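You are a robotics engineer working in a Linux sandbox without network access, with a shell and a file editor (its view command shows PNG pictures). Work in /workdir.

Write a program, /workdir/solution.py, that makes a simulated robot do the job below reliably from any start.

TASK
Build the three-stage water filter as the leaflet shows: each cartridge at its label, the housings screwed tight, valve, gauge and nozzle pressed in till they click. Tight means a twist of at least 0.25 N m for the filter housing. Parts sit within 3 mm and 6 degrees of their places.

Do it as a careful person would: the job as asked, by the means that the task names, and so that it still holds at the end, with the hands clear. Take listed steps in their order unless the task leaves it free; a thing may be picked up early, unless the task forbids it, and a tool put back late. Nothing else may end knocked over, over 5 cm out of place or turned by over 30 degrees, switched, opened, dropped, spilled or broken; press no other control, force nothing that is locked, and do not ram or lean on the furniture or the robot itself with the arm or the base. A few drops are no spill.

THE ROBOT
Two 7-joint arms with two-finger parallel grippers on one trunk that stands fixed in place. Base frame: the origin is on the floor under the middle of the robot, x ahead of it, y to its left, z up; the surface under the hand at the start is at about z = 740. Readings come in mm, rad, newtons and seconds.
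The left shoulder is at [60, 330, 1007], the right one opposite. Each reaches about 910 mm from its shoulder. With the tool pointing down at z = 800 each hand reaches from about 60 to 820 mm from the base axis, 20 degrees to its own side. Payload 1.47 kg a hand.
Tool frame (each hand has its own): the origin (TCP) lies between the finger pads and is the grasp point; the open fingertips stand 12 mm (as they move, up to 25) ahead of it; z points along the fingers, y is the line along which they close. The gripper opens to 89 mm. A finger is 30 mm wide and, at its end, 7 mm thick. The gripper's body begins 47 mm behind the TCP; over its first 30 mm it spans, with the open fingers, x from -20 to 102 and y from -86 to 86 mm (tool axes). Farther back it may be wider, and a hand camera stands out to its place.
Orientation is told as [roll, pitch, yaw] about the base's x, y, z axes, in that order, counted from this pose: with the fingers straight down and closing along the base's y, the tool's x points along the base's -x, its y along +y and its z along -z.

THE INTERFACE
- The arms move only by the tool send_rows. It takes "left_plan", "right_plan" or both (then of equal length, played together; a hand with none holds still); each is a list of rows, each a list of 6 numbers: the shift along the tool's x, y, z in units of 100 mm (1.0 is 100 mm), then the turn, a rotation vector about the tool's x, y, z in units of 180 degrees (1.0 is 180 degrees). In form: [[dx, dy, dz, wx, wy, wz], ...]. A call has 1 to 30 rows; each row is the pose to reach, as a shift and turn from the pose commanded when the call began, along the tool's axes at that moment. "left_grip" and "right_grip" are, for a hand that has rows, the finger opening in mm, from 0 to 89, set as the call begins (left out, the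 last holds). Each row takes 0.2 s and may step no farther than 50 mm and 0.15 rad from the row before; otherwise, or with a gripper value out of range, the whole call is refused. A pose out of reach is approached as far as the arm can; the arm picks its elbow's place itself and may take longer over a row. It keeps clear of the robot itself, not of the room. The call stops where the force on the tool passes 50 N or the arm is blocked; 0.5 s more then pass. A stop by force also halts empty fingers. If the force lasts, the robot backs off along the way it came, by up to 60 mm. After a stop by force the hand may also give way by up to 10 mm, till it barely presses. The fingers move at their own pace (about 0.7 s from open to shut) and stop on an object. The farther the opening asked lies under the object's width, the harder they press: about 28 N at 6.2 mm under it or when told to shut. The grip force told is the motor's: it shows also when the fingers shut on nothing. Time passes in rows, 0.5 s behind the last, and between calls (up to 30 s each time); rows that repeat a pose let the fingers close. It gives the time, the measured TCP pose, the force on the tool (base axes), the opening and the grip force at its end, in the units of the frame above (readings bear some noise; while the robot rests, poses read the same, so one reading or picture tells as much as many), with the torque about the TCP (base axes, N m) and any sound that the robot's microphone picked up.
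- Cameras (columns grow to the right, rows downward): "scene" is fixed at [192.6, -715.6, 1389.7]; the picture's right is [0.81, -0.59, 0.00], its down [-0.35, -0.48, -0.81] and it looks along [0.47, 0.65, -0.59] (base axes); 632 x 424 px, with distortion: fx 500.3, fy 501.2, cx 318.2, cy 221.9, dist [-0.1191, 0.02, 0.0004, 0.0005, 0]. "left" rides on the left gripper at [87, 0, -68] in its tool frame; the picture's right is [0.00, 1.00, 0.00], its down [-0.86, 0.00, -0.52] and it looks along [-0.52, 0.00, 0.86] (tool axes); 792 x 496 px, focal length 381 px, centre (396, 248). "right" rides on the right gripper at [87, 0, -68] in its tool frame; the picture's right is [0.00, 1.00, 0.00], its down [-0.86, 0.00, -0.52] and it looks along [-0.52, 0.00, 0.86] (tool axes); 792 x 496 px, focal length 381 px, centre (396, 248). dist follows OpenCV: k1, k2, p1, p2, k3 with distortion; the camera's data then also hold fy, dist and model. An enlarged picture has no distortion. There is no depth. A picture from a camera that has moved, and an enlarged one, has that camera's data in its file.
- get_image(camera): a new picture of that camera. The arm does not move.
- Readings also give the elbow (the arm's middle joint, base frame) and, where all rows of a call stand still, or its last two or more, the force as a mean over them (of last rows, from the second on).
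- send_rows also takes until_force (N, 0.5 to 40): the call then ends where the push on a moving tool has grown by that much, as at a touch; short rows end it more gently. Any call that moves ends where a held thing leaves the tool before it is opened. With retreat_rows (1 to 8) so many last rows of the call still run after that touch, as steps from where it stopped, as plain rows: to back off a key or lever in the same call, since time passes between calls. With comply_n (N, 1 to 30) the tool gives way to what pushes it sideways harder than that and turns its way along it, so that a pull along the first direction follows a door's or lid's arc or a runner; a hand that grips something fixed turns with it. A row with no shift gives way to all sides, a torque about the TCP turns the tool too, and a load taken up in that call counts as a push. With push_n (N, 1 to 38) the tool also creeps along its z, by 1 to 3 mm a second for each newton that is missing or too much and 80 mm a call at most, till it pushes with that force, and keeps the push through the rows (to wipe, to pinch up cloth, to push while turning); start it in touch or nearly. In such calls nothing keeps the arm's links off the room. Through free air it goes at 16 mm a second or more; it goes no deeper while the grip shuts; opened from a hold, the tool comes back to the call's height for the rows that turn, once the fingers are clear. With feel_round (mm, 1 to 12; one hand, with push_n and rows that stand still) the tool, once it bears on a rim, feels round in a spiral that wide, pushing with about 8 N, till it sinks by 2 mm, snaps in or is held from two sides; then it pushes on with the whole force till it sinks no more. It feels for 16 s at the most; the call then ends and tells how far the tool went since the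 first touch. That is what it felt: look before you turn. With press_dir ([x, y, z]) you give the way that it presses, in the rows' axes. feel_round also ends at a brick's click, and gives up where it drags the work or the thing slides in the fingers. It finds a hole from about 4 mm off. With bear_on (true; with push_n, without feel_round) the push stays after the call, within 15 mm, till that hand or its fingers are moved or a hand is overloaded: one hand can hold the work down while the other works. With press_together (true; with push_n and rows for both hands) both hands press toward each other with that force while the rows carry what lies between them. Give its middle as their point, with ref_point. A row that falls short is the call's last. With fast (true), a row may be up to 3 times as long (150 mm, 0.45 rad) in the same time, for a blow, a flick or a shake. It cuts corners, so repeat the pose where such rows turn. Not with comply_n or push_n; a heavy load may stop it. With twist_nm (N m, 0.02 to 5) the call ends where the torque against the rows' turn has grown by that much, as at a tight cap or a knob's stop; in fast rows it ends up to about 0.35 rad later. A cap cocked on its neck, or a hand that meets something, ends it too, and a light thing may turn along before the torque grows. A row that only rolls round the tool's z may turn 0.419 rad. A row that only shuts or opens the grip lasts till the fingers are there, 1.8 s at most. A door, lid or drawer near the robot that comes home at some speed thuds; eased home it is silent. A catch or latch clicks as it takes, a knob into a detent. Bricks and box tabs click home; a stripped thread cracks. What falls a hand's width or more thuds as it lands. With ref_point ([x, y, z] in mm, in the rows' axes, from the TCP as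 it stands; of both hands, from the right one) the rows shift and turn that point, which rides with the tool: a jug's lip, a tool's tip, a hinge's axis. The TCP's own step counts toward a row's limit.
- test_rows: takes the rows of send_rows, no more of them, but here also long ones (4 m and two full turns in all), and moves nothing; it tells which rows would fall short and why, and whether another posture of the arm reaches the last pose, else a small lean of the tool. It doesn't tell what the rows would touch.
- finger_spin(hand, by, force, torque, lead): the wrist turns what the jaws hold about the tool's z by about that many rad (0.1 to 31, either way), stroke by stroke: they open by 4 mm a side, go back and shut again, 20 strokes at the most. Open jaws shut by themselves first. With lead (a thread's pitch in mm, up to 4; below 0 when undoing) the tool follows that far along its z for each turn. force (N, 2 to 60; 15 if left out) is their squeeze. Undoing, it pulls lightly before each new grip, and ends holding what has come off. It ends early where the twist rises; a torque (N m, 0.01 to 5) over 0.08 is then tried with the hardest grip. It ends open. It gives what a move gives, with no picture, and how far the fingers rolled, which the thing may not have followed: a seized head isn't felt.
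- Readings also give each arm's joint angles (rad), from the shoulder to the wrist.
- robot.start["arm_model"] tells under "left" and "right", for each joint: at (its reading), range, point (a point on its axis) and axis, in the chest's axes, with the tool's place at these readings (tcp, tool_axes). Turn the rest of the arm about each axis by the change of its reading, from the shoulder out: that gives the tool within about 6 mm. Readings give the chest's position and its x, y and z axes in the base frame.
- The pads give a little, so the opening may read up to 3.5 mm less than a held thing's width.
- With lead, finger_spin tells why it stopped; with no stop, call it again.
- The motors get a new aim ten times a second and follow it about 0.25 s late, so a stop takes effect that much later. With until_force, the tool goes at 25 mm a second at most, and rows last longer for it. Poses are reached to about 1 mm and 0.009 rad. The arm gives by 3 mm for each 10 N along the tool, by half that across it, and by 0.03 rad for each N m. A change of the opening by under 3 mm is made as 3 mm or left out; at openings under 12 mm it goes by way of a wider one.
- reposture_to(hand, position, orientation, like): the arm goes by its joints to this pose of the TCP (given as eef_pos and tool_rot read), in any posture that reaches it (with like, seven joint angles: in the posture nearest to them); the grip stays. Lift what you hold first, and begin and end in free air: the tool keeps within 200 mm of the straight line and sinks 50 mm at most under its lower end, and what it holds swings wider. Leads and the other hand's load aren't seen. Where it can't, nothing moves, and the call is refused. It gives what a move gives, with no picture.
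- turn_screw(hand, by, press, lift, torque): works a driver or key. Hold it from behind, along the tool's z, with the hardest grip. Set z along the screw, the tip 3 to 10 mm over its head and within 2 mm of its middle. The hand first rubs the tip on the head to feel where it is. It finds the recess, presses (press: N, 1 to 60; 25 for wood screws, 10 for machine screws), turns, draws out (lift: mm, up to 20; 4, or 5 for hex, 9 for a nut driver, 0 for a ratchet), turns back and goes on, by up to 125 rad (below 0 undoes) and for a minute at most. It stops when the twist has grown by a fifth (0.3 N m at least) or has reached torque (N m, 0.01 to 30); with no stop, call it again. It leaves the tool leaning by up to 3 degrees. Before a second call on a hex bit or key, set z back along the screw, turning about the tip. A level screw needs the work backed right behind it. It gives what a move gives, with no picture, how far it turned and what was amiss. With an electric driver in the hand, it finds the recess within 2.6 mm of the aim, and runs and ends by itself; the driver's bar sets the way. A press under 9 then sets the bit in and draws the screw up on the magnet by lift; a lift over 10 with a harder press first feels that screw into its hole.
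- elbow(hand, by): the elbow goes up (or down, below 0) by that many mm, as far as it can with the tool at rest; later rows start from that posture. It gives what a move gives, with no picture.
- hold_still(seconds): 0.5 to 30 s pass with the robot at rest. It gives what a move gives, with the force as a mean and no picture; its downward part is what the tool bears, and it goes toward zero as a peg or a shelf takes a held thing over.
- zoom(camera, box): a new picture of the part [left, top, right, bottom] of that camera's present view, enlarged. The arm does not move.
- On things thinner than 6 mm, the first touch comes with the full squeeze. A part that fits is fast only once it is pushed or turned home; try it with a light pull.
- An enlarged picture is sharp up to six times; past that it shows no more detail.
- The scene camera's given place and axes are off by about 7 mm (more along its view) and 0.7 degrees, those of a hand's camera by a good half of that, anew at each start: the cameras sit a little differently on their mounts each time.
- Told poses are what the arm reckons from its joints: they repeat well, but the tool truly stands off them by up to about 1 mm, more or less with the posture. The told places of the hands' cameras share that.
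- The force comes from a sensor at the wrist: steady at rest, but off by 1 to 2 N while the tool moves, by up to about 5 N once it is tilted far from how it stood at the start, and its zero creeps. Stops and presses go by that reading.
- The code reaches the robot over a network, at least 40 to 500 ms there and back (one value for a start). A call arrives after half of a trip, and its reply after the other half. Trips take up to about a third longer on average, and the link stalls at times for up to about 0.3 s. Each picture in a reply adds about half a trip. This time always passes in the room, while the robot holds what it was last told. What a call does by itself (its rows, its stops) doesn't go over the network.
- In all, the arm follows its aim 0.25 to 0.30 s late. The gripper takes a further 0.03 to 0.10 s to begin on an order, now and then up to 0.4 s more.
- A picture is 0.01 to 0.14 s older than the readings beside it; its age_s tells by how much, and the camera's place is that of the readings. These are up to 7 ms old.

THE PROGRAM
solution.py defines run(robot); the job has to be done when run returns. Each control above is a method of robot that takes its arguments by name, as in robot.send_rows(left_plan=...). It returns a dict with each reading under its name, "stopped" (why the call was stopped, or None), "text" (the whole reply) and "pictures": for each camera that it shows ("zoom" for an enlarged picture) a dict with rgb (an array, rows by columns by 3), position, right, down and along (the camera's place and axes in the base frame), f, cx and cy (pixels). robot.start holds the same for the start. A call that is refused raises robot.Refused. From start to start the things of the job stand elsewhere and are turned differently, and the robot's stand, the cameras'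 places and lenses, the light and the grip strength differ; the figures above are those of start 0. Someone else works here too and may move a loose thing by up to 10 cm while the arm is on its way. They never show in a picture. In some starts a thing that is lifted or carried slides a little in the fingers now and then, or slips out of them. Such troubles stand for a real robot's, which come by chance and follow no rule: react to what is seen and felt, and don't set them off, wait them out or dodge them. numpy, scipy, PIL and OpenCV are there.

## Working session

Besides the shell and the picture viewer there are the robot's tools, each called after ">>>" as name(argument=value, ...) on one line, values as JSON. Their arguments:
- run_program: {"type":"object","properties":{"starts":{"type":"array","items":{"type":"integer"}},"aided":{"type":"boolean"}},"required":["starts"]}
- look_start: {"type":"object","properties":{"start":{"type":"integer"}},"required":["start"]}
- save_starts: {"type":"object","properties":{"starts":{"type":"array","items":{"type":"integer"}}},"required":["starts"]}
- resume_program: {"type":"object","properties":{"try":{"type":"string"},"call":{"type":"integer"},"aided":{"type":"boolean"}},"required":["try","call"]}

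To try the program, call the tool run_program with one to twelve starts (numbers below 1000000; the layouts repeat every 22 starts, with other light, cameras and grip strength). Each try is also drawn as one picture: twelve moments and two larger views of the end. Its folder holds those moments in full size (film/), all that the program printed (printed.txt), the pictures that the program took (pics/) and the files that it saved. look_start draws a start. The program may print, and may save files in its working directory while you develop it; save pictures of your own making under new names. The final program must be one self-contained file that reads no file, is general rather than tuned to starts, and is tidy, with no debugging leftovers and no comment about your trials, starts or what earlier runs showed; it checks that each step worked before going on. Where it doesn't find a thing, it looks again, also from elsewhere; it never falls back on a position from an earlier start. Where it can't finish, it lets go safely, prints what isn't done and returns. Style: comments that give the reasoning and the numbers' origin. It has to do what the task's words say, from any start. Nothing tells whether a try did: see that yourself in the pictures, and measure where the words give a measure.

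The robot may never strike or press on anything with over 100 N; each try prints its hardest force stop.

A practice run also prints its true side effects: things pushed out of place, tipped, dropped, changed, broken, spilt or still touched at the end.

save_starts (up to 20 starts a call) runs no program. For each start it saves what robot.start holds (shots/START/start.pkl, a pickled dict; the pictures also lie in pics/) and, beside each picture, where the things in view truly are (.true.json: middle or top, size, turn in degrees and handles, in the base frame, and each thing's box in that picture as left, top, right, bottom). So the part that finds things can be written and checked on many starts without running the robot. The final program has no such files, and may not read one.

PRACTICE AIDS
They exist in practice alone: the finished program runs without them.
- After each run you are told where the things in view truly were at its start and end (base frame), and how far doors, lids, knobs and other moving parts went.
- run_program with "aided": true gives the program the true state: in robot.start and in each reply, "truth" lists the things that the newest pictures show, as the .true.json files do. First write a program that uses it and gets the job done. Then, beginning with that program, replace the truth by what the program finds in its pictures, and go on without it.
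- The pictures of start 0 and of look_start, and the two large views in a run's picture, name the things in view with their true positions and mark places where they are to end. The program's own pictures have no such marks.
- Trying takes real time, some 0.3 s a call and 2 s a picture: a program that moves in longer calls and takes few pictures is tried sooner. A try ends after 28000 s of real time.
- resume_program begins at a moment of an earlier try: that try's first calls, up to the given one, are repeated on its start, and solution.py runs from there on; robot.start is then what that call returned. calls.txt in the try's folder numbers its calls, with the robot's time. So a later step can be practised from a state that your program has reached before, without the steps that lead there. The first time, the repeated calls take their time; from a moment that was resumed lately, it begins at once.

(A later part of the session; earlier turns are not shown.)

View /workdir/v/a.png

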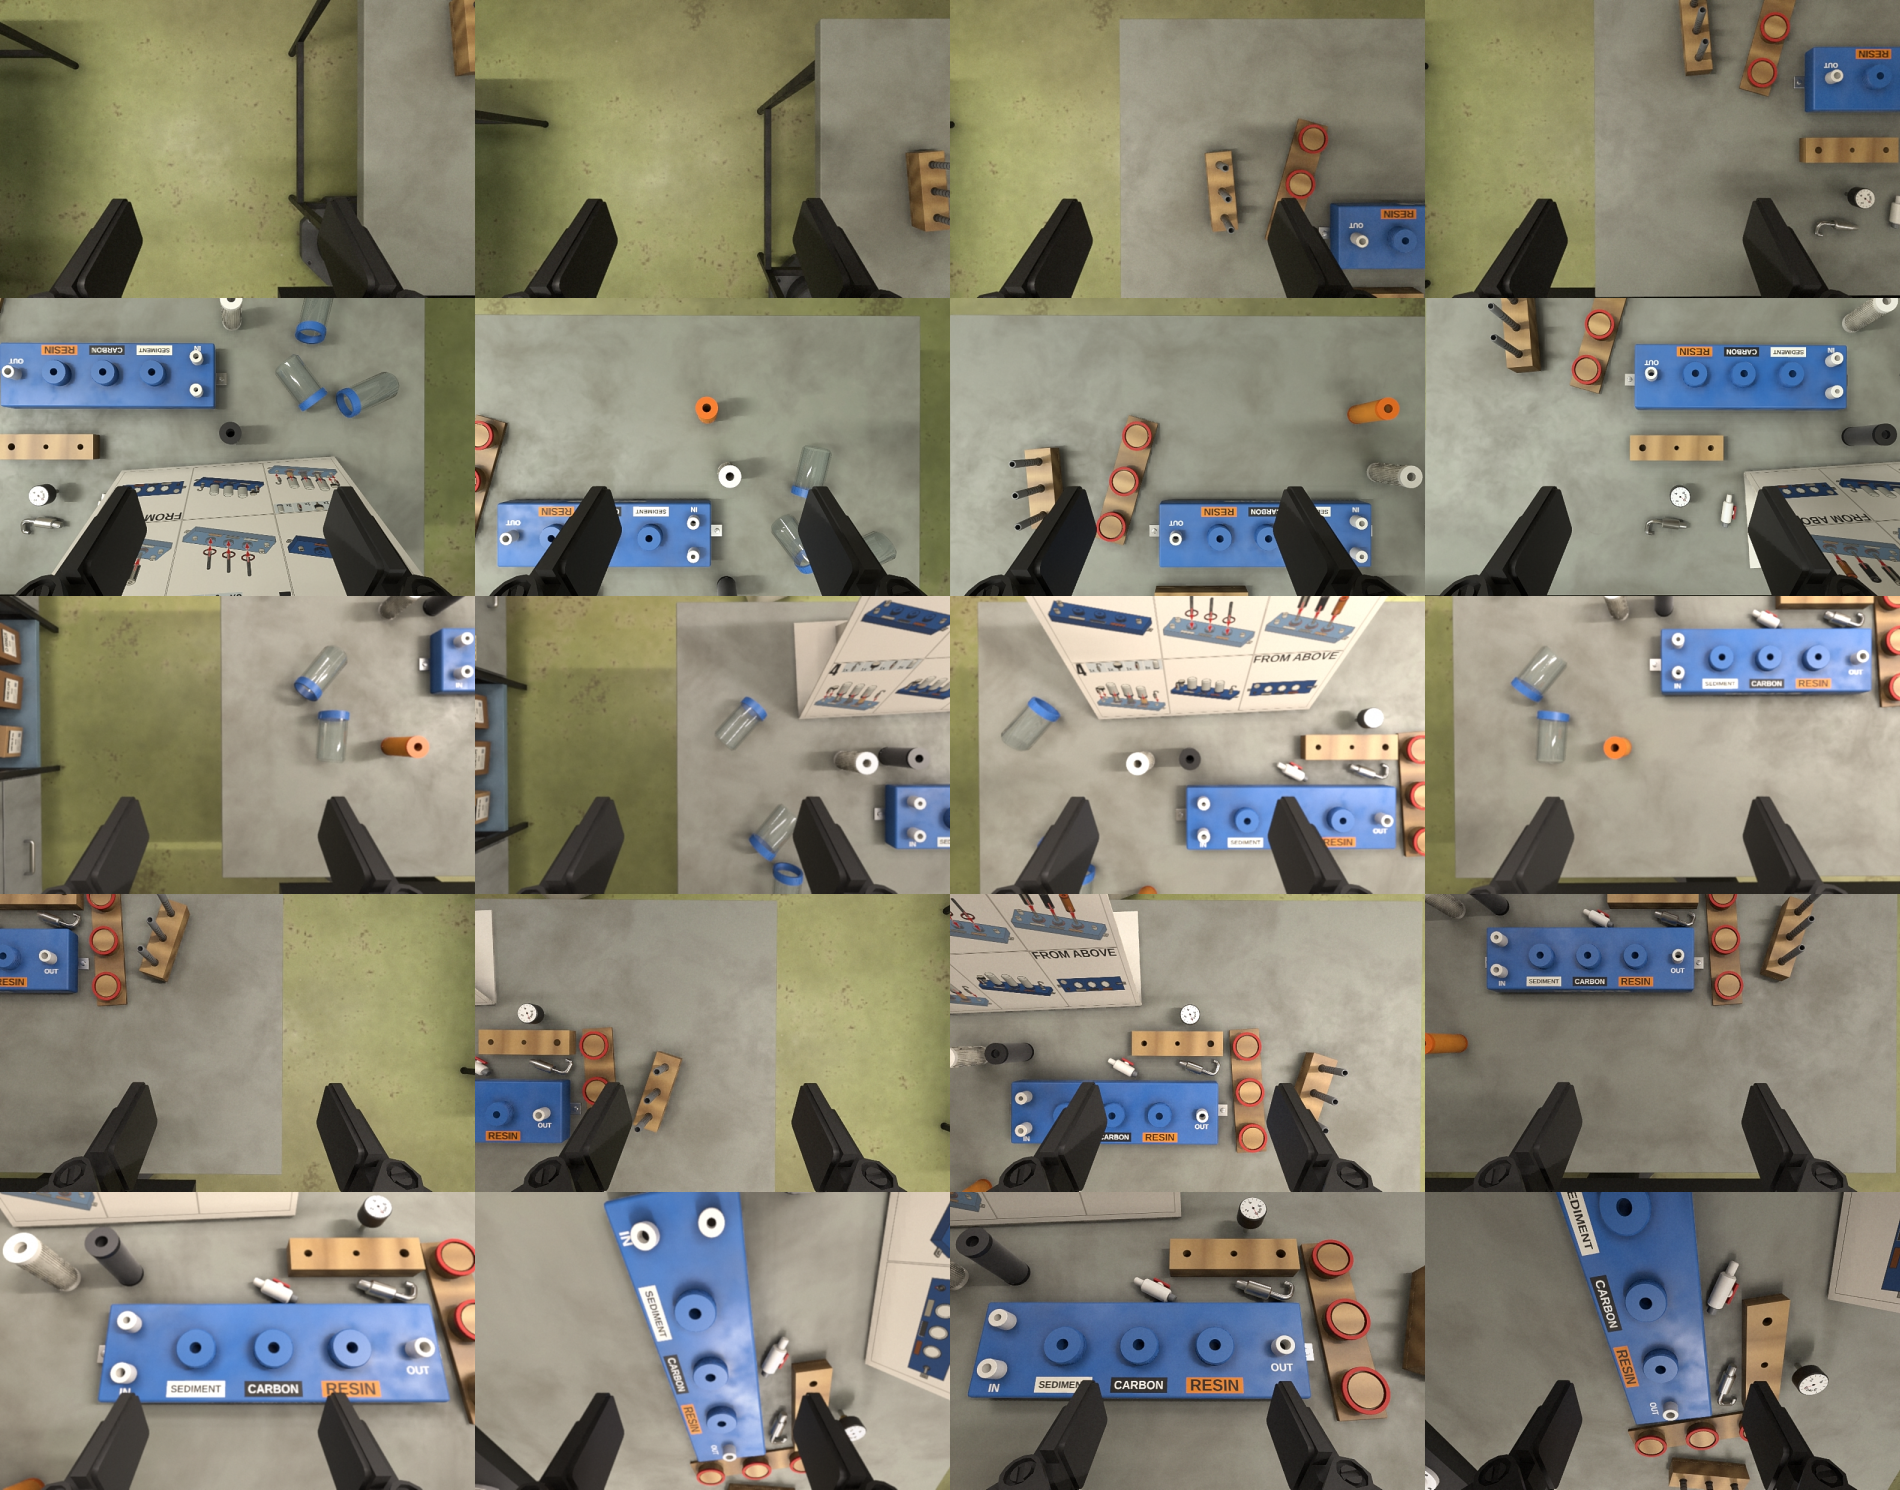

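>>> run_program(starts=[0,1,2,3,4,6,7,9,10,11], aided=true)

```text
start 0: the program ran to its end; ended at 89 s after 52 calls; force stops 0; side effects: none; picture: runs/030_start0/film.png
truly, at the start (base frame, mm): seal ring middle [507.0, -322.0, 760.0], turned -82.0 degrees; core tube middle [540.0, -414.0, 790.0], turned -103.0 degrees; sediment cartridge middle [763.0, 261.0, 776.0], turned -169.0 degrees; seal ring middle [596.0, -309.0, 760.0], turned -82.0 degrees; core tube middle [588.0, -425.0, 790.0], turned -103.0 degrees; carbon cartridge middle [810.0, 196.0, 776.0], turned -28.0 degrees; seal ring middle [685.0, -296.0, 760.0], turned -82.0 degrees; core tube middle [637.0, -436.0, 790.0], turned -103.0 degrees; resin cartridge middle [635.0, 271.0, 776.0], turned -55.0 degrees; filter housing middle [549.0, 388.0, 767.0], turned 31.0 degrees; filter housing middle [526.0, 243.0, 787.0], turned -114.0 degrees; filter housing middle [735.0, 376.0, 767.0], turned 156.0 degrees; inlet valve middle [786.0, 50.0, 748.0], turned 143.0 degrees; pressure gauge middle [884.0, -150.0, 762.0], turned -117.0 degrees; outlet nozzle middle [886.0, -254.0, 747.0], turned -96.0 degrees; seal holder middle [596.0, -309.0, 750.0], turned -82.0 degrees
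truly, at the end (base frame, mm): seal ring middle [507.0, -322.0, 760.0], turned -82.0 degrees; core tube middle [540.0, -414.0, 790.0], turned -103.0 degrees; sediment cartridge middle [763.0, 261.0, 776.0], turned -169.0 degrees; seal ring middle [596.0, -309.0, 760.0], turned -82.0 degrees; core tube middle [588.0, -425.0, 790.0], turned -103.0 degrees; carbon cartridge middle [810.0, 196.0, 776.0], turned -28.0 degrees; seal ring middle [685.0, -296.0, 760.0], turned -82.0 degrees; core tube middle [637.0, -436.0, 790.0], turned -103.0 degrees; resin cartridge middle [635.0, 271.0, 776.0], turned -55.0 degrees; filter housing middle [735.0, 376.0, 767.0], turned 156.0 degrees; inlet valve middle [786.0, 50.0, 748.0], turned 143.0 degrees; pressure gauge middle [884.0, -150.0, 762.0], turned -117.0 degrees; outlet nozzle middle [886.0, -254.0, 747.0], turned -96.0 degrees
manifold [651. -30.]
skip left calib [[ 0.45  1.13 -0.    0.4   0.    1.59  0.45]]
skip left calib [[ 0.54  1.06 -0.    0.52 -0.    1.56 -0.85]]

start 1: the program ran to its end; ended at 76 s after 52 calls; force stops 0; side effects: none; picture: runs/030_start1/film.png
truly, at the start (base frame, mm): seal ring middle [524.0, -221.0, 760.0], turned -88.0 degrees; core tube middle [571.0, -347.0, 790.0], turned -87.0 degrees; sediment cartridge middle [705.0, 317.0, 776.0], turned -119.0 degrees; seal ring middle [614.0, -218.0, 760.0], turned -88.0 degrees; core tube middle [621.0, -345.0, 790.0], turned -87.0 degrees; carbon cartridge middle [811.0, 265.0, 776.0], turned 126.0 degrees; seal ring middle [704.0, -216.0, 760.0], turned -88.0 degrees; core tube middle [671.0, -343.0, 790.0], turned -87.0 degrees; resin cartridge middle [543.0, 298.0, 776.0], turned -57.0 degrees; filter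 housing middle [435.0, 439.0, 767.0], turned 163.0 degrees; filter housing middle [586.0, 410.0, 767.0], turned -69.0 degrees; filter housing middle [719.0, 457.0, 767.0], turned 49.0 degrees; inlet valve middle [717.0, 92.0, 748.0], turned 155.0 degrees; pressure gauge middle [743.0, -99.0, 762.0], turned -7.0 degrees; outlet nozzle middle [835.0, -126.0, 747.0], turned -155.0 degrees; seal holder middle [614.0, -218.0, 750.0], turned -88.0 degrees
truly, at the end (base frame, mm): seal ring middle [524.0, -221.0, 760.0], turned -88.0 degrees; core tube middle [571.0, -347.0, 790.0], turned -87.0 degrees; sediment cartridge middle [705.0, 317.0, 776.0], turned -119.0 degrees; seal ring middle [614.0, -218.0, 760.0], turned -88.0 degrees; core tube middle [621.0, -345.0, 790.0], turned -87.0 degrees; carbon cartridge middle [811.0, 265.0, 776.0], turned 126.0 degrees; seal ring middle [704.0, -216.0, 760.0], turned -88.0 degrees; core tube middle [671.0, -343.0, 790.0], turned -87.0 degrees; resin cartridge middle [543.0, 298.0, 776.0], turned -57.0 degrees; filter housing middle [435.0, 439.0, 767.0], turned 163.0 degrees; filter housing middle [586.0, 410.0, 767.0], turned -69.0 degrees; filter housing middle [719.0, 457.0, 767.0], turned 49.0 degrees; inlet valve middle [717.0, 92.0, 748.0], turned 155.0 degrees; pressure gauge middle [743.0, -99.0, 762.0], turned -7.0 degrees; outlet nozzle middle [835.0, -126.0, 747.0], turned -155.0 degrees
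manifold [653.  69.]
skip right calib [[ 0.59  1.13 -0.    0.4   0.    1.57 -0.81]]
skip right calib [[ 0.5   1.14 -0.    0.4   0.    1.55  0.5 ]]

start 2: the program ran to its end; ended at 82 s after 49 calls; force stops 0; side effects: none; picture: runs/030_start2/film.png
truly, at the start (base frame, mm): seal ring middle [562.0, -432.0, 760.0], turned -90.0 degrees; core tube middle [576.0, -517.0, 790.0], turned -96.0 degrees; sediment cartridge middle [540.0, 161.0, 776.0], turned 23.0 degrees; seal ring middle [652.0, -432.0, 760.0], turned -90.0 degrees; core tube middle [625.0, -522.0, 790.0], turned -96.0 degrees; carbon cartridge middle [748.0, -48.0, 776.0], turned -9.0 degrees; seal ring middle [742.0, -432.0, 760.0], turned -90.0 degrees; core tube middle [675.0, -528.0, 790.0], turned -96.0 degrees; resin cartridge middle [514.0, 11.0, 776.0], turned -72.0 degrees; filter housing middle [427.0, 234.0, 767.0], turned -159.0 degrees; filter housing middle [575.0, 277.0, 787.0], turned -59.0 degrees; filter housing middle [693.0, 314.0, 767.0], turned 10.0 degrees; inlet valve middle [821.0, -168.0, 748.0], turned -1.0 degrees; pressure gauge middle [812.0, -221.0, 759.0], turned 106.0 degrees; outlet nozzle middle [842.0, -312.0, 747.0], turned 162.0 degrees
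truly, at the end (base frame, mm): seal ring middle [562.0, -432.0, 760.0], turned -90.0 degrees; core tube middle [576.0, -517.0, 790.0], turned -96.0 degrees; sediment cartridge middle [540.0, 161.0, 776.0], turned 23.0 degrees; seal ring middle [652.0, -432.0, 760.0], turned -90.0 degrees; core tube middle [625.0, -522.0, 790.0], turned -96.0 degrees; carbon cartridge middle [748.0, -48.0, 776.0], turned -9.0 degrees; seal ring middle [742.0, -432.0, 760.0], turned -90.0 degrees; core tube middle [675.0, -528.0, 790.0], turned -96.0 degrees; resin cartridge middle [514.0, 11.0, 776.0], turned -72.0 degrees; filter housing middle [427.0, 234.0, 767.0], turned -159.0 degrees; filter housing middle [575.0, 277.0, 787.0], turned -59.0 degrees; filter housing middle [693.0, 314.0, 767.0], turned 10.0 degrees; inlet valve middle [821.0, -168.0, 748.0], turned -1.0 degrees; pressure gauge middle [812.0, -221.0, 759.0], turned 106.0 degrees; outlet nozzle middle [842.0, -312.0, 747.0], turned 162.0 degrees
manifold [ 645. -137.]
skip left calib [[ 0.55  0.99 -0.    0.64 -0.    1.51  1.95]]
skip left calib [[ 0.58  1.15 -0.    0.4   0.    1.5   0.58]]
skip left calib [[ 0.67  1.15 -0.    0.4   0.    1.51 -0.73]]
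joints differ calib [-0.3   0.    0.3  -0.   -0.01  0.    0.01]

start 3: the program ran to its end; ended at 79 s after 52 calls; force stops 0; side effects: none; picture: runs/030_start3/film.png
truly, at the start (base frame, mm): seal ring middle [548.0, -326.0, 760.0], turned -82.0 degrees; core tube middle [638.0, -432.0, 790.0], turned -89.0 degrees; sediment cartridge middle [645.0, 237.0, 776.0], turned -176.0 degrees; seal ring middle [637.0, -313.0, 760.0], turned -82.0 degrees; core tube middle [688.0, -431.0, 790.0], turned -89.0 degrees; carbon cartridge middle [761.0, 138.0, 776.0], turned 53.0 degrees; seal ring middle [726.0, -300.0, 760.0], turned -82.0 degrees; core tube middle [738.0, -431.0, 790.0], turned -89.0 degrees; resin cartridge middle [501.0, 201.0, 776.0], turned -12.0 degrees; filter housing middle [405.0, 348.0, 767.0], turned 99.0 degrees; filter housing middle [565.0, 320.0, 767.0], turned -117.0 degrees; filter housing middle [746.0, 331.0, 767.0], turned -11.0 degrees; inlet valve middle [763.0, 0.0, 748.0], turned 117.0 degrees; pressure gauge middle [728.0, -104.0, 762.0], turned 25.0 degrees; outlet nozzle middle [872.0, -213.0, 789.0], turned -164.0 degrees; seal holder middle [637.0, -313.0, 750.0], turned -82.0 degrees
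truly, at the end (base frame, mm): seal ring middle [548.0, -326.0, 760.0], turned -82.0 degrees; core tube middle [638.0, -432.0, 790.0], turned -89.0 degrees; sediment cartridge middle [645.0, 237.0, 776.0], turned -176.0 degrees; seal ring middle [637.0, -313.0, 760.0], turned -82.0 degrees; core tube middle [688.0, -431.0, 790.0], turned -89.0 degrees; carbon cartridge middle [761.0, 138.0, 776.0], turned 53.0 degrees; seal ring middle [726.0, -300.0, 760.0], turned -82.0 degrees; core tube middle [738.0, -431.0, 790.0], turned -89.0 degrees; resin cartridge middle [501.0, 201.0, 776.0], turned -12.0 degrees; filter housing middle [405.0, 348.0, 767.0], turned 99.0 degrees; filter housing middle [565.0, 320.0, 767.0], turned -117.0 degrees; filter housing middle [746.0, 331.0, 767.0], turned -11.0 degrees; inlet valve middle [763.0, 0.0, 748.0], turned 117.0 degrees; pressure gauge middle [728.0, -104.0, 762.0], turned 25.0 degrees; outlet nozzle middle [872.0, -213.0, 789.0], turned -164.0 degrees
manifold [647. -31.]
skip left calib [[ 0.45  1.13 -0.    0.4   0.    1.6   0.45]]
skip left calib [[ 0.55  1.01 -0.    0.61 -0.    1.52 -0.85]]
joints differ calib [-0.11 -0.    0.12 -0.   -0.01  0.01  0.01]

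start 4: the program ran to its end; ended at 74 s after 50 calls; force stops 0; side effects: none; picture: runs/030_start4/film.png
truly, at the start (base frame, mm): seal ring middle [502.0, -290.0, 760.0], turned -96.0 degrees; core tube middle [525.0, -428.0, 790.0], turned -72.0 degrees; sediment cartridge middle [617.0, 309.0, 776.0], turned -162.0 degrees; seal ring middle [591.0, -300.0, 760.0], turned -96.0 degrees; core tube middle [573.0, -413.0, 790.0], turned -72.0 degrees; carbon cartridge middle [796.0, 286.0, 776.0], turned 15.0 degrees; seal ring middle [681.0, -309.0, 760.0], turned -96.0 degrees; core tube middle [620.0, -398.0, 790.0], turned -72.0 degrees; resin cartridge middle [575.0, 231.0, 776.0], turned 172.0 degrees; filter housing middle [516.0, 362.0, 767.0], turned -63.0 degrees; filter housing middle [593.0, 453.0, 767.0], turned -27.0 degrees; filter housing middle [692.0, 425.0, 767.0], turned 43.0 degrees; inlet valve middle [773.0, 24.0, 748.0], turned -120.0 degrees; pressure gauge middle [731.0, -168.0, 762.0], turned 79.0 degrees; outlet nozzle middle [904.0, -148.0, 747.0], turned 27.0 degrees; seal holder middle [591.0, -300.0, 750.0], turned -96.0 degrees
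truly, at the end (base frame, mm): seal ring middle [502.0, -290.0, 760.0], turned -96.0 degrees; core tube middle [525.0, -428.0, 790.0], turned -72.0 degrees; sediment cartridge middle [617.0, 309.0, 776.0], turned -162.0 degrees; seal ring middle [591.0, -300.0, 760.0], turned -96.0 degrees; core tube middle [573.0, -413.0, 790.0], turned -72.0 degrees; carbon cartridge middle [796.0, 286.0, 776.0], turned 15.0 degrees; seal ring middle [681.0, -309.0, 760.0], turned -96.0 degrees; core tube middle [620.0, -398.0, 790.0], turned -72.0 degrees; resin cartridge middle [575.0, 231.0, 776.0], turned 172.0 degrees; filter housing middle [516.0, 362.0, 767.0], turned -63.0 degrees; filter housing middle [593.0, 453.0, 767.0], turned -27.0 degrees; filter housing middle [692.0, 425.0, 767.0], turned 43.0 degrees; inlet valve middle [773.0, 24.0, 748.0], turned -120.0 degrees; pressure gauge middle [731.0, -168.0, 762.0], turned 79.0 degrees; outlet nozzle middle [904.0, -148.0, 747.0], turned 27.0 degrees
manifold [647. -33.]
refused calib it found no way there; nothing moved
skip left calib [[ 0.45  1.13  0.    0.4  -0.    1.6   0.46]]
skip left calib [[ 0.55  1.03 -0.    0.57 -0.    1.54 -0.85]]

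start 6: the program ran to its end; ended at 75 s after 52 calls; force stops 0; side effects: none; picture: runs/030_start6/film.png
truly, at the start (base frame, mm): seal ring middle [510.0, -369.0, 760.0], turned -88.0 degrees; core tube middle [685.0, -469.0, 790.0], turned -122.0 degrees; sediment cartridge middle [743.0, 202.0, 776.0], turned 95.0 degrees; seal ring middle [600.0, -365.0, 760.0], turned -88.0 degrees; core tube middle [728.0, -495.0, 790.0], turned -122.0 degrees; carbon cartridge middle [742.0, 107.0, 776.0], turned 166.0 degrees; seal ring middle [690.0, -362.0, 760.0], turned -88.0 degrees; core tube middle [770.0, -522.0, 790.0], turned -122.0 degrees; resin cartridge middle [490.0, 117.0, 776.0], turned -117.0 degrees; filter housing middle [519.0, 351.0, 767.0], turned 32.0 degrees; filter housing middle [634.0, 308.0, 767.0], turned 38.0 degrees; filter housing middle [725.0, 352.0, 767.0], turned -168.0 degrees; inlet valve middle [859.0, -177.0, 748.0], turned 28.0 degrees; pressure gauge middle [742.0, -147.0, 762.0], turned -137.0 degrees; outlet nozzle middle [690.0, -318.0, 751.0], turned -125.0 degrees; seal holder middle [600.0, -365.0, 750.0], turned -88.0 degrees
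truly, at the end (base frame, mm): seal ring middle [510.0, -369.0, 760.0], turned -88.0 degrees; core tube middle [685.0, -469.0, 790.0], turned -122.0 degrees; sediment cartridge middle [743.0, 202.0, 776.0], turned 95.0 degrees; seal ring middle [600.0, -365.0, 760.0], turned -88.0 degrees; core tube middle [728.0, -495.0, 790.0], turned -122.0 degrees; carbon cartridge middle [742.0, 107.0, 776.0], turned 166.0 degrees; seal ring middle [690.0, -362.0, 760.0], turned -88.0 degrees; core tube middle [770.0, -522.0, 790.0], turned -122.0 degrees; resin cartridge middle [490.0, 117.0, 776.0], turned -117.0 degrees; filter housing middle [725.0, 352.0, 767.0], turned -168.0 degrees; inlet valve middle [859.0, -177.0, 748.0], turned 28.0 degrees; pressure gauge middle [742.0, -147.0, 762.0], turned -137.0 degrees; outlet nozzle middle [690.0, -318.0, 751.0], turned -125.0 degrees
manifold [649. -86.]
skip left calib [[ 0.52  1.14  0.    0.4  -0.    1.54  0.52]]
skip left calib [[ 0.61  1.14  0.    0.4  -0.    1.56 -0.79]]
joints differ calib [-0.14  0.    0.14 -0.    0.01  0.01 -0.01]

start 7: the program ran to its end; ended at 70 s after 46 calls; force stops 0; side effects: none; picture: runs/030_start7/film.png
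truly, at the start (base frame, mm): seal ring middle [532.0, -409.0, 760.0], turned -89.0 degrees; core tube middle [498.0, -494.0, 790.0], turned -94.0 degrees; sediment cartridge middle [529.0, 112.0, 776.0], turned 152.0 degrees; seal ring middle [622.0, -407.0, 760.0], turned -89.0 degrees; core tube middle [548.0, -497.0, 790.0], turned -94.0 degrees; carbon cartridge middle [801.0, 56.0, 776.0], turned 50.0 degrees; seal ring middle [712.0, -405.0, 760.0], turned -89.0 degrees; core tube middle [598.0, -501.0, 790.0], turned -94.0 degrees; resin cartridge middle [370.0, 49.0, 776.0], turned -98.0 degrees; filter housing middle [433.0, 231.0, 767.0], turned 79.0 degrees; filter housing middle [602.0, 230.0, 767.0], turned -114.0 degrees; filter housing middle [739.0, 240.0, 767.0], turned -12.0 degrees; inlet valve middle [855.0, -232.0, 748.0], turned 38.0 degrees; pressure gauge middle [728.0, -214.0, 758.0], turned -109.0 degrees; outlet nozzle middle [881.0, -362.0, 747.0], turned -66.0 degrees; tube block middle [548.0, -497.0, 755.0], turned -94.0 degrees
truly, at the end (base frame, mm): seal ring middle [532.0, -409.0, 760.0], turned -89.0 degrees; core tube middle [498.0, -494.0, 790.0], turned -94.0 degrees; sediment cartridge middle [529.0, 112.0, 776.0], turned 152.0 degrees; seal ring middle [622.0, -407.0, 760.0], turned -89.0 degrees; core tube middle [548.0, -497.0, 790.0], turned -94.0 degrees; carbon cartridge middle [801.0, 56.0, 776.0], turned 50.0 degrees; seal ring middle [712.0, -405.0, 760.0], turned -89.0 degrees; core tube middle [598.0, -501.0, 790.0], turned -94.0 degrees; resin cartridge middle [370.0, 49.0, 776.0], turned -98.0 degrees; filter housing middle [433.0, 231.0, 767.0], turned 79.0 degrees; filter housing middle [602.0, 230.0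, 767.0], turned -114.0 degrees; filter housing middle [739.0, 240.0, 767.0], turned -12.0 degrees; inlet valve middle [855.0, -232.0, 748.0], turned 38.0 degrees; pressure gauge middle [728.0, -214.0, 758.0], turned -109.0 degrees; outlet nozzle middle [881.0, -362.0, 747.0], turned -66.0 degrees
manifold [ 653. -187.]
skip left calib [[ 0.6   1.14 -0.    0.4   0.    1.56  2.  ]]
skip left calib [[ 0.63  1.17 -0.    0.4   0.    1.43  0.63]]
skip left calib [[ 0.71  1.17 -0.    0.4   0.    1.43 -0.69]]
skip right calib [[-0.04  0.02  0.09  2.35 -1.76  0.04  1.8 ]]

start 9: the program ran to its end; ended at 90 s after 52 calls; force stops 0; side effects: none; picture: runs/030_start9/film.png
truly, at the start (base frame, mm): seal ring middle [553.0, -338.0, 760.0], turned -79.0 degrees; core tube middle [543.0, -438.0, 790.0], turned -84.0 degrees; sediment cartridge middle [649.0, 309.0, 776.0], turned 40.0 degrees; seal ring middle [642.0, -321.0, 760.0], turned -79.0 degrees; core tube middle [593.0, -433.0, 790.0], turned -84.0 degrees; carbon cartridge middle [747.0, 282.0, 776.0], turned -45.0 degrees; seal ring middle [730.0, -304.0, 760.0], turned -79.0 degrees; core tube middle [642.0, -428.0, 790.0], turned -84.0 degrees; resin cartridge middle [622.0, 238.0, 776.0], turned -111.0 degrees; filter housing middle [551.0, 338.0, 767.0], turned -31.0 degrees; filter housing middle [701.0, 400.0, 767.0], turned 57.0 degrees; filter housing middle [794.0, 458.0, 767.0], turned 37.0 degrees; inlet valve middle [785.0, 9.0, 748.0], turned -30.0 degrees; pressure gauge middle [871.0, -108.0, 762.0], turned -159.0 degrees; outlet nozzle middle [858.0, -220.0, 747.0], turned -86.0 degrees; seal holder middle [642.0, -321.0, 750.0], turned -79.0 degrees
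truly, at the end (base frame, mm): seal ring middle [553.0, -338.0, 760.0], turned -79.0 degrees; core tube middle [543.0, -438.0, 790.0], turned -84.0 degrees; sediment cartridge middle [649.0, 309.0, 776.0], turned 40.0 degrees; seal ring middle [642.0, -321.0, 760.0], turned -79.0 degrees; core tube middle [593.0, -433.0, 790.0], turned -84.0 degrees; carbon cartridge middle [747.0, 282.0, 776.0], turned -45.0 degrees; seal ring middle [730.0, -304.0, 760.0], turned -79.0 degrees; core tube middle [642.0, -428.0, 790.0], turned -84.0 degrees; resin cartridge middle [622.0, 238.0, 776.0], turned -111.0 degrees; filter housing middle [551.0, 338.0, 767.0], turned -31.0 degrees; filter housing middle [701.0, 400.0, 767.0], turned 57.0 degrees; filter housing middle [794.0, 458.0, 767.0], turned 37.0 degrees; inlet valve middle [785.0, 9.0, 748.0], turned -30.0 degrees; pressure gauge middle [871.0, -108.0, 762.0], turned -159.0 degrees; outlet nozzle middle [858.0, -220.0, 747.0], turned -86.0 degrees
manifold [647. -35.]
skip left calib [[ 0.46  1.13 -0.    0.4   0.    1.59  0.46]]
skip left calib [[ 0.55  1.04 -0.    0.55  0.    1.55 -0.84]]

start 10: the program ran to its end; ended at 84 s after 52 calls; force stops 0; side effects: none; picture: runs/030_start10/film.png
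truly, at the start (base frame, mm): seal ring middle [557.0, -302.0, 760.0], turned -98.0 degrees; core tube middle [495.0, -453.0, 790.0], turned -67.0 degrees; sediment cartridge middle [624.0, 291.0, 776.0], turned 37.0 degrees; seal ring middle [646.0, -314.0, 760.0], turned -98.0 degrees; core tube middle [541.0, -434.0, 790.0], turned -67.0 degrees; carbon cartridge middle [768.0, 238.0, 776.0], turned -62.0 degrees; seal ring middle [736.0, -326.0, 760.0], turned -98.0 degrees; core tube middle [587.0, -415.0, 790.0], turned -67.0 degrees; resin cartridge middle [437.0, 201.0, 776.0], turned -179.0 degrees; filter housing middle [385.0, 271.0, 767.0], turned -43.0 degrees; filter housing middle [595.0, 461.0, 767.0], turned 42.0 degrees; filter housing middle [704.0, 389.0, 767.0], turned -58.0 degrees; inlet valve middle [803.0, -75.0, 753.0], turned -93.0 degrees; pressure gauge middle [871.0, -113.0, 762.0], turned 8.0 degrees; outlet nozzle middle [767.0, -215.0, 747.0], turned 93.0 degrees; tube block middle [541.0, -434.0, 755.0], turned -67.0 degrees
truly, at the end (base frame, mm): seal ring middle [557.0, -302.0, 760.0], turned -98.0 degrees; core tube middle [495.0, -453.0, 790.0], turned -67.0 degrees; sediment cartridge middle [624.0, 291.0, 776.0], turned 37.0 degrees; seal ring middle [646.0, -314.0, 760.0], turned -98.0 degrees; core tube middle [541.0, -434.0, 790.0], turned -67.0 degrees; carbon cartridge middle [768.0, 238.0, 776.0], turned -62.0 degrees; seal ring middle [736.0, -326.0, 760.0], turned -98.0 degrees; core tube middle [587.0, -415.0, 790.0], turned -67.0 degrees; resin cartridge middle [437.0, 201.0, 776.0], turned -179.0 degrees; filter housing middle [385.0, 271.0, 767.0], turned -43.0 degrees; filter housing middle [595.0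, 461.0, 767.0], turned 42.0 degrees; filter housing middle [704.0, 389.0, 767.0], turned -58.0 degrees; inlet valve middle [803.0, -75.0, 753.0], turned -93.0 degrees; pressure gauge middle [871.0, -113.0, 762.0], turned 8.0 degrees; outlet nozzle middle [767.0, -215.0, 747.0], turned 93.0 degrees
manifold [648. -32.]
skip left calib [[ 0.45  1.13  0.    0.4  -0.    1.59  0.45]]
skip left calib [[ 0.55  1.04 -0.    0.56  0.    1.54 -0.85]]
joints differ calib [-0.13 -0.    0.13  0.    0.    0.01 -0.01]

start 11: the program ran to its end; ended at 86 s after 52 calls; force stops 0; side effects: none; picture: runs/030_start11/film.png
truly, at the start (base frame, mm): seal ring middle [559.0, -380.0, 760.0], turned -89.0 degrees; core tube middle [561.0, -466.0, 790.0], turned -112.0 degrees; sediment cartridge middle [658.0, 199.0, 776.0], turned 28.0 degrees; seal ring middle [649.0, -379.0, 760.0], turned -89.0 degrees; core tube middle [608.0, -485.0, 790.0], turned -112.0 degrees; carbon cartridge middle [755.0, 186.0, 776.0], turned -1.0 degrees; seal ring middle [739.0, -378.0, 760.0], turned -89.0 degrees; core tube middle [654.0, -503.0, 790.0], turned -112.0 degrees; resin cartridge middle [575.0, 164.0, 776.0], turned -83.0 degrees; filter housing middle [594.0, 320.0, 767.0], turned 34.0 degrees; filter housing middle [725.0, 400.0, 767.0], turned -23.0 degrees; filter housing middle [752.0, 299.0, 787.0], turned -68.0 degrees; inlet valve middle [856.0, -137.0, 748.0], turned -89.0 degrees; pressure gauge middle [820.0, -207.0, 762.0], turned 10.0 degrees; outlet nozzle middle [876.0, -274.0, 747.0], turned 151.0 degrees; tube block middle [608.0, -485.0, 755.0], turned -112.0 degrees
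truly, at the end (base frame, mm): seal ring middle [559.0, -380.0, 760.0], turned -89.0 degrees; core tube middle [561.0, -466.0, 790.0], turned -112.0 degrees; sediment cartridge middle [658.0, 199.0, 776.0], turned 28.0 degrees; seal ring middle [649.0, -379.0, 760.0], turned -89.0 degrees; core tube middle [608.0, -485.0, 790.0], turned -112.0 degrees; carbon cartridge middle [755.0, 186.0, 776.0], turned -1.0 degrees; seal ring middle [739.0, -378.0, 760.0], turned -89.0 degrees; core tube middle [654.0, -503.0, 790.0], turned -112.0 degrees; resin cartridge middle [575.0, 164.0, 776.0], turned -83.0 degrees; filter housing middle [594.0, 320.0, 767.0], turned 34.0 degrees; filter housing middle [725.0, 400.0, 767.0], turned -23.0 degrees; filter housing middle [752.0, 299.0, 787.0], turned -68.0 degrees; inlet valve middle [856.0, -137.0, 748.0], turned -89.0 degrees; pressure gauge middle [820.0, -207.0, 762.0], turned 10.0 degrees; outlet nozzle middle [876.0, -274.0, 747.0], turned 151.0 degrees
manifold [646. -82.]
skip left calib [[ 0.52  1.14  0.    0.4  -0.    1.56  0.52]]
skip left calib [[ 0.61  1.14  0.    0.4  -0.    1.57 -0.79]]
joints differ calib [-0.15  0.    0.16 -0.    0.    0.01 -0.  ]
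```

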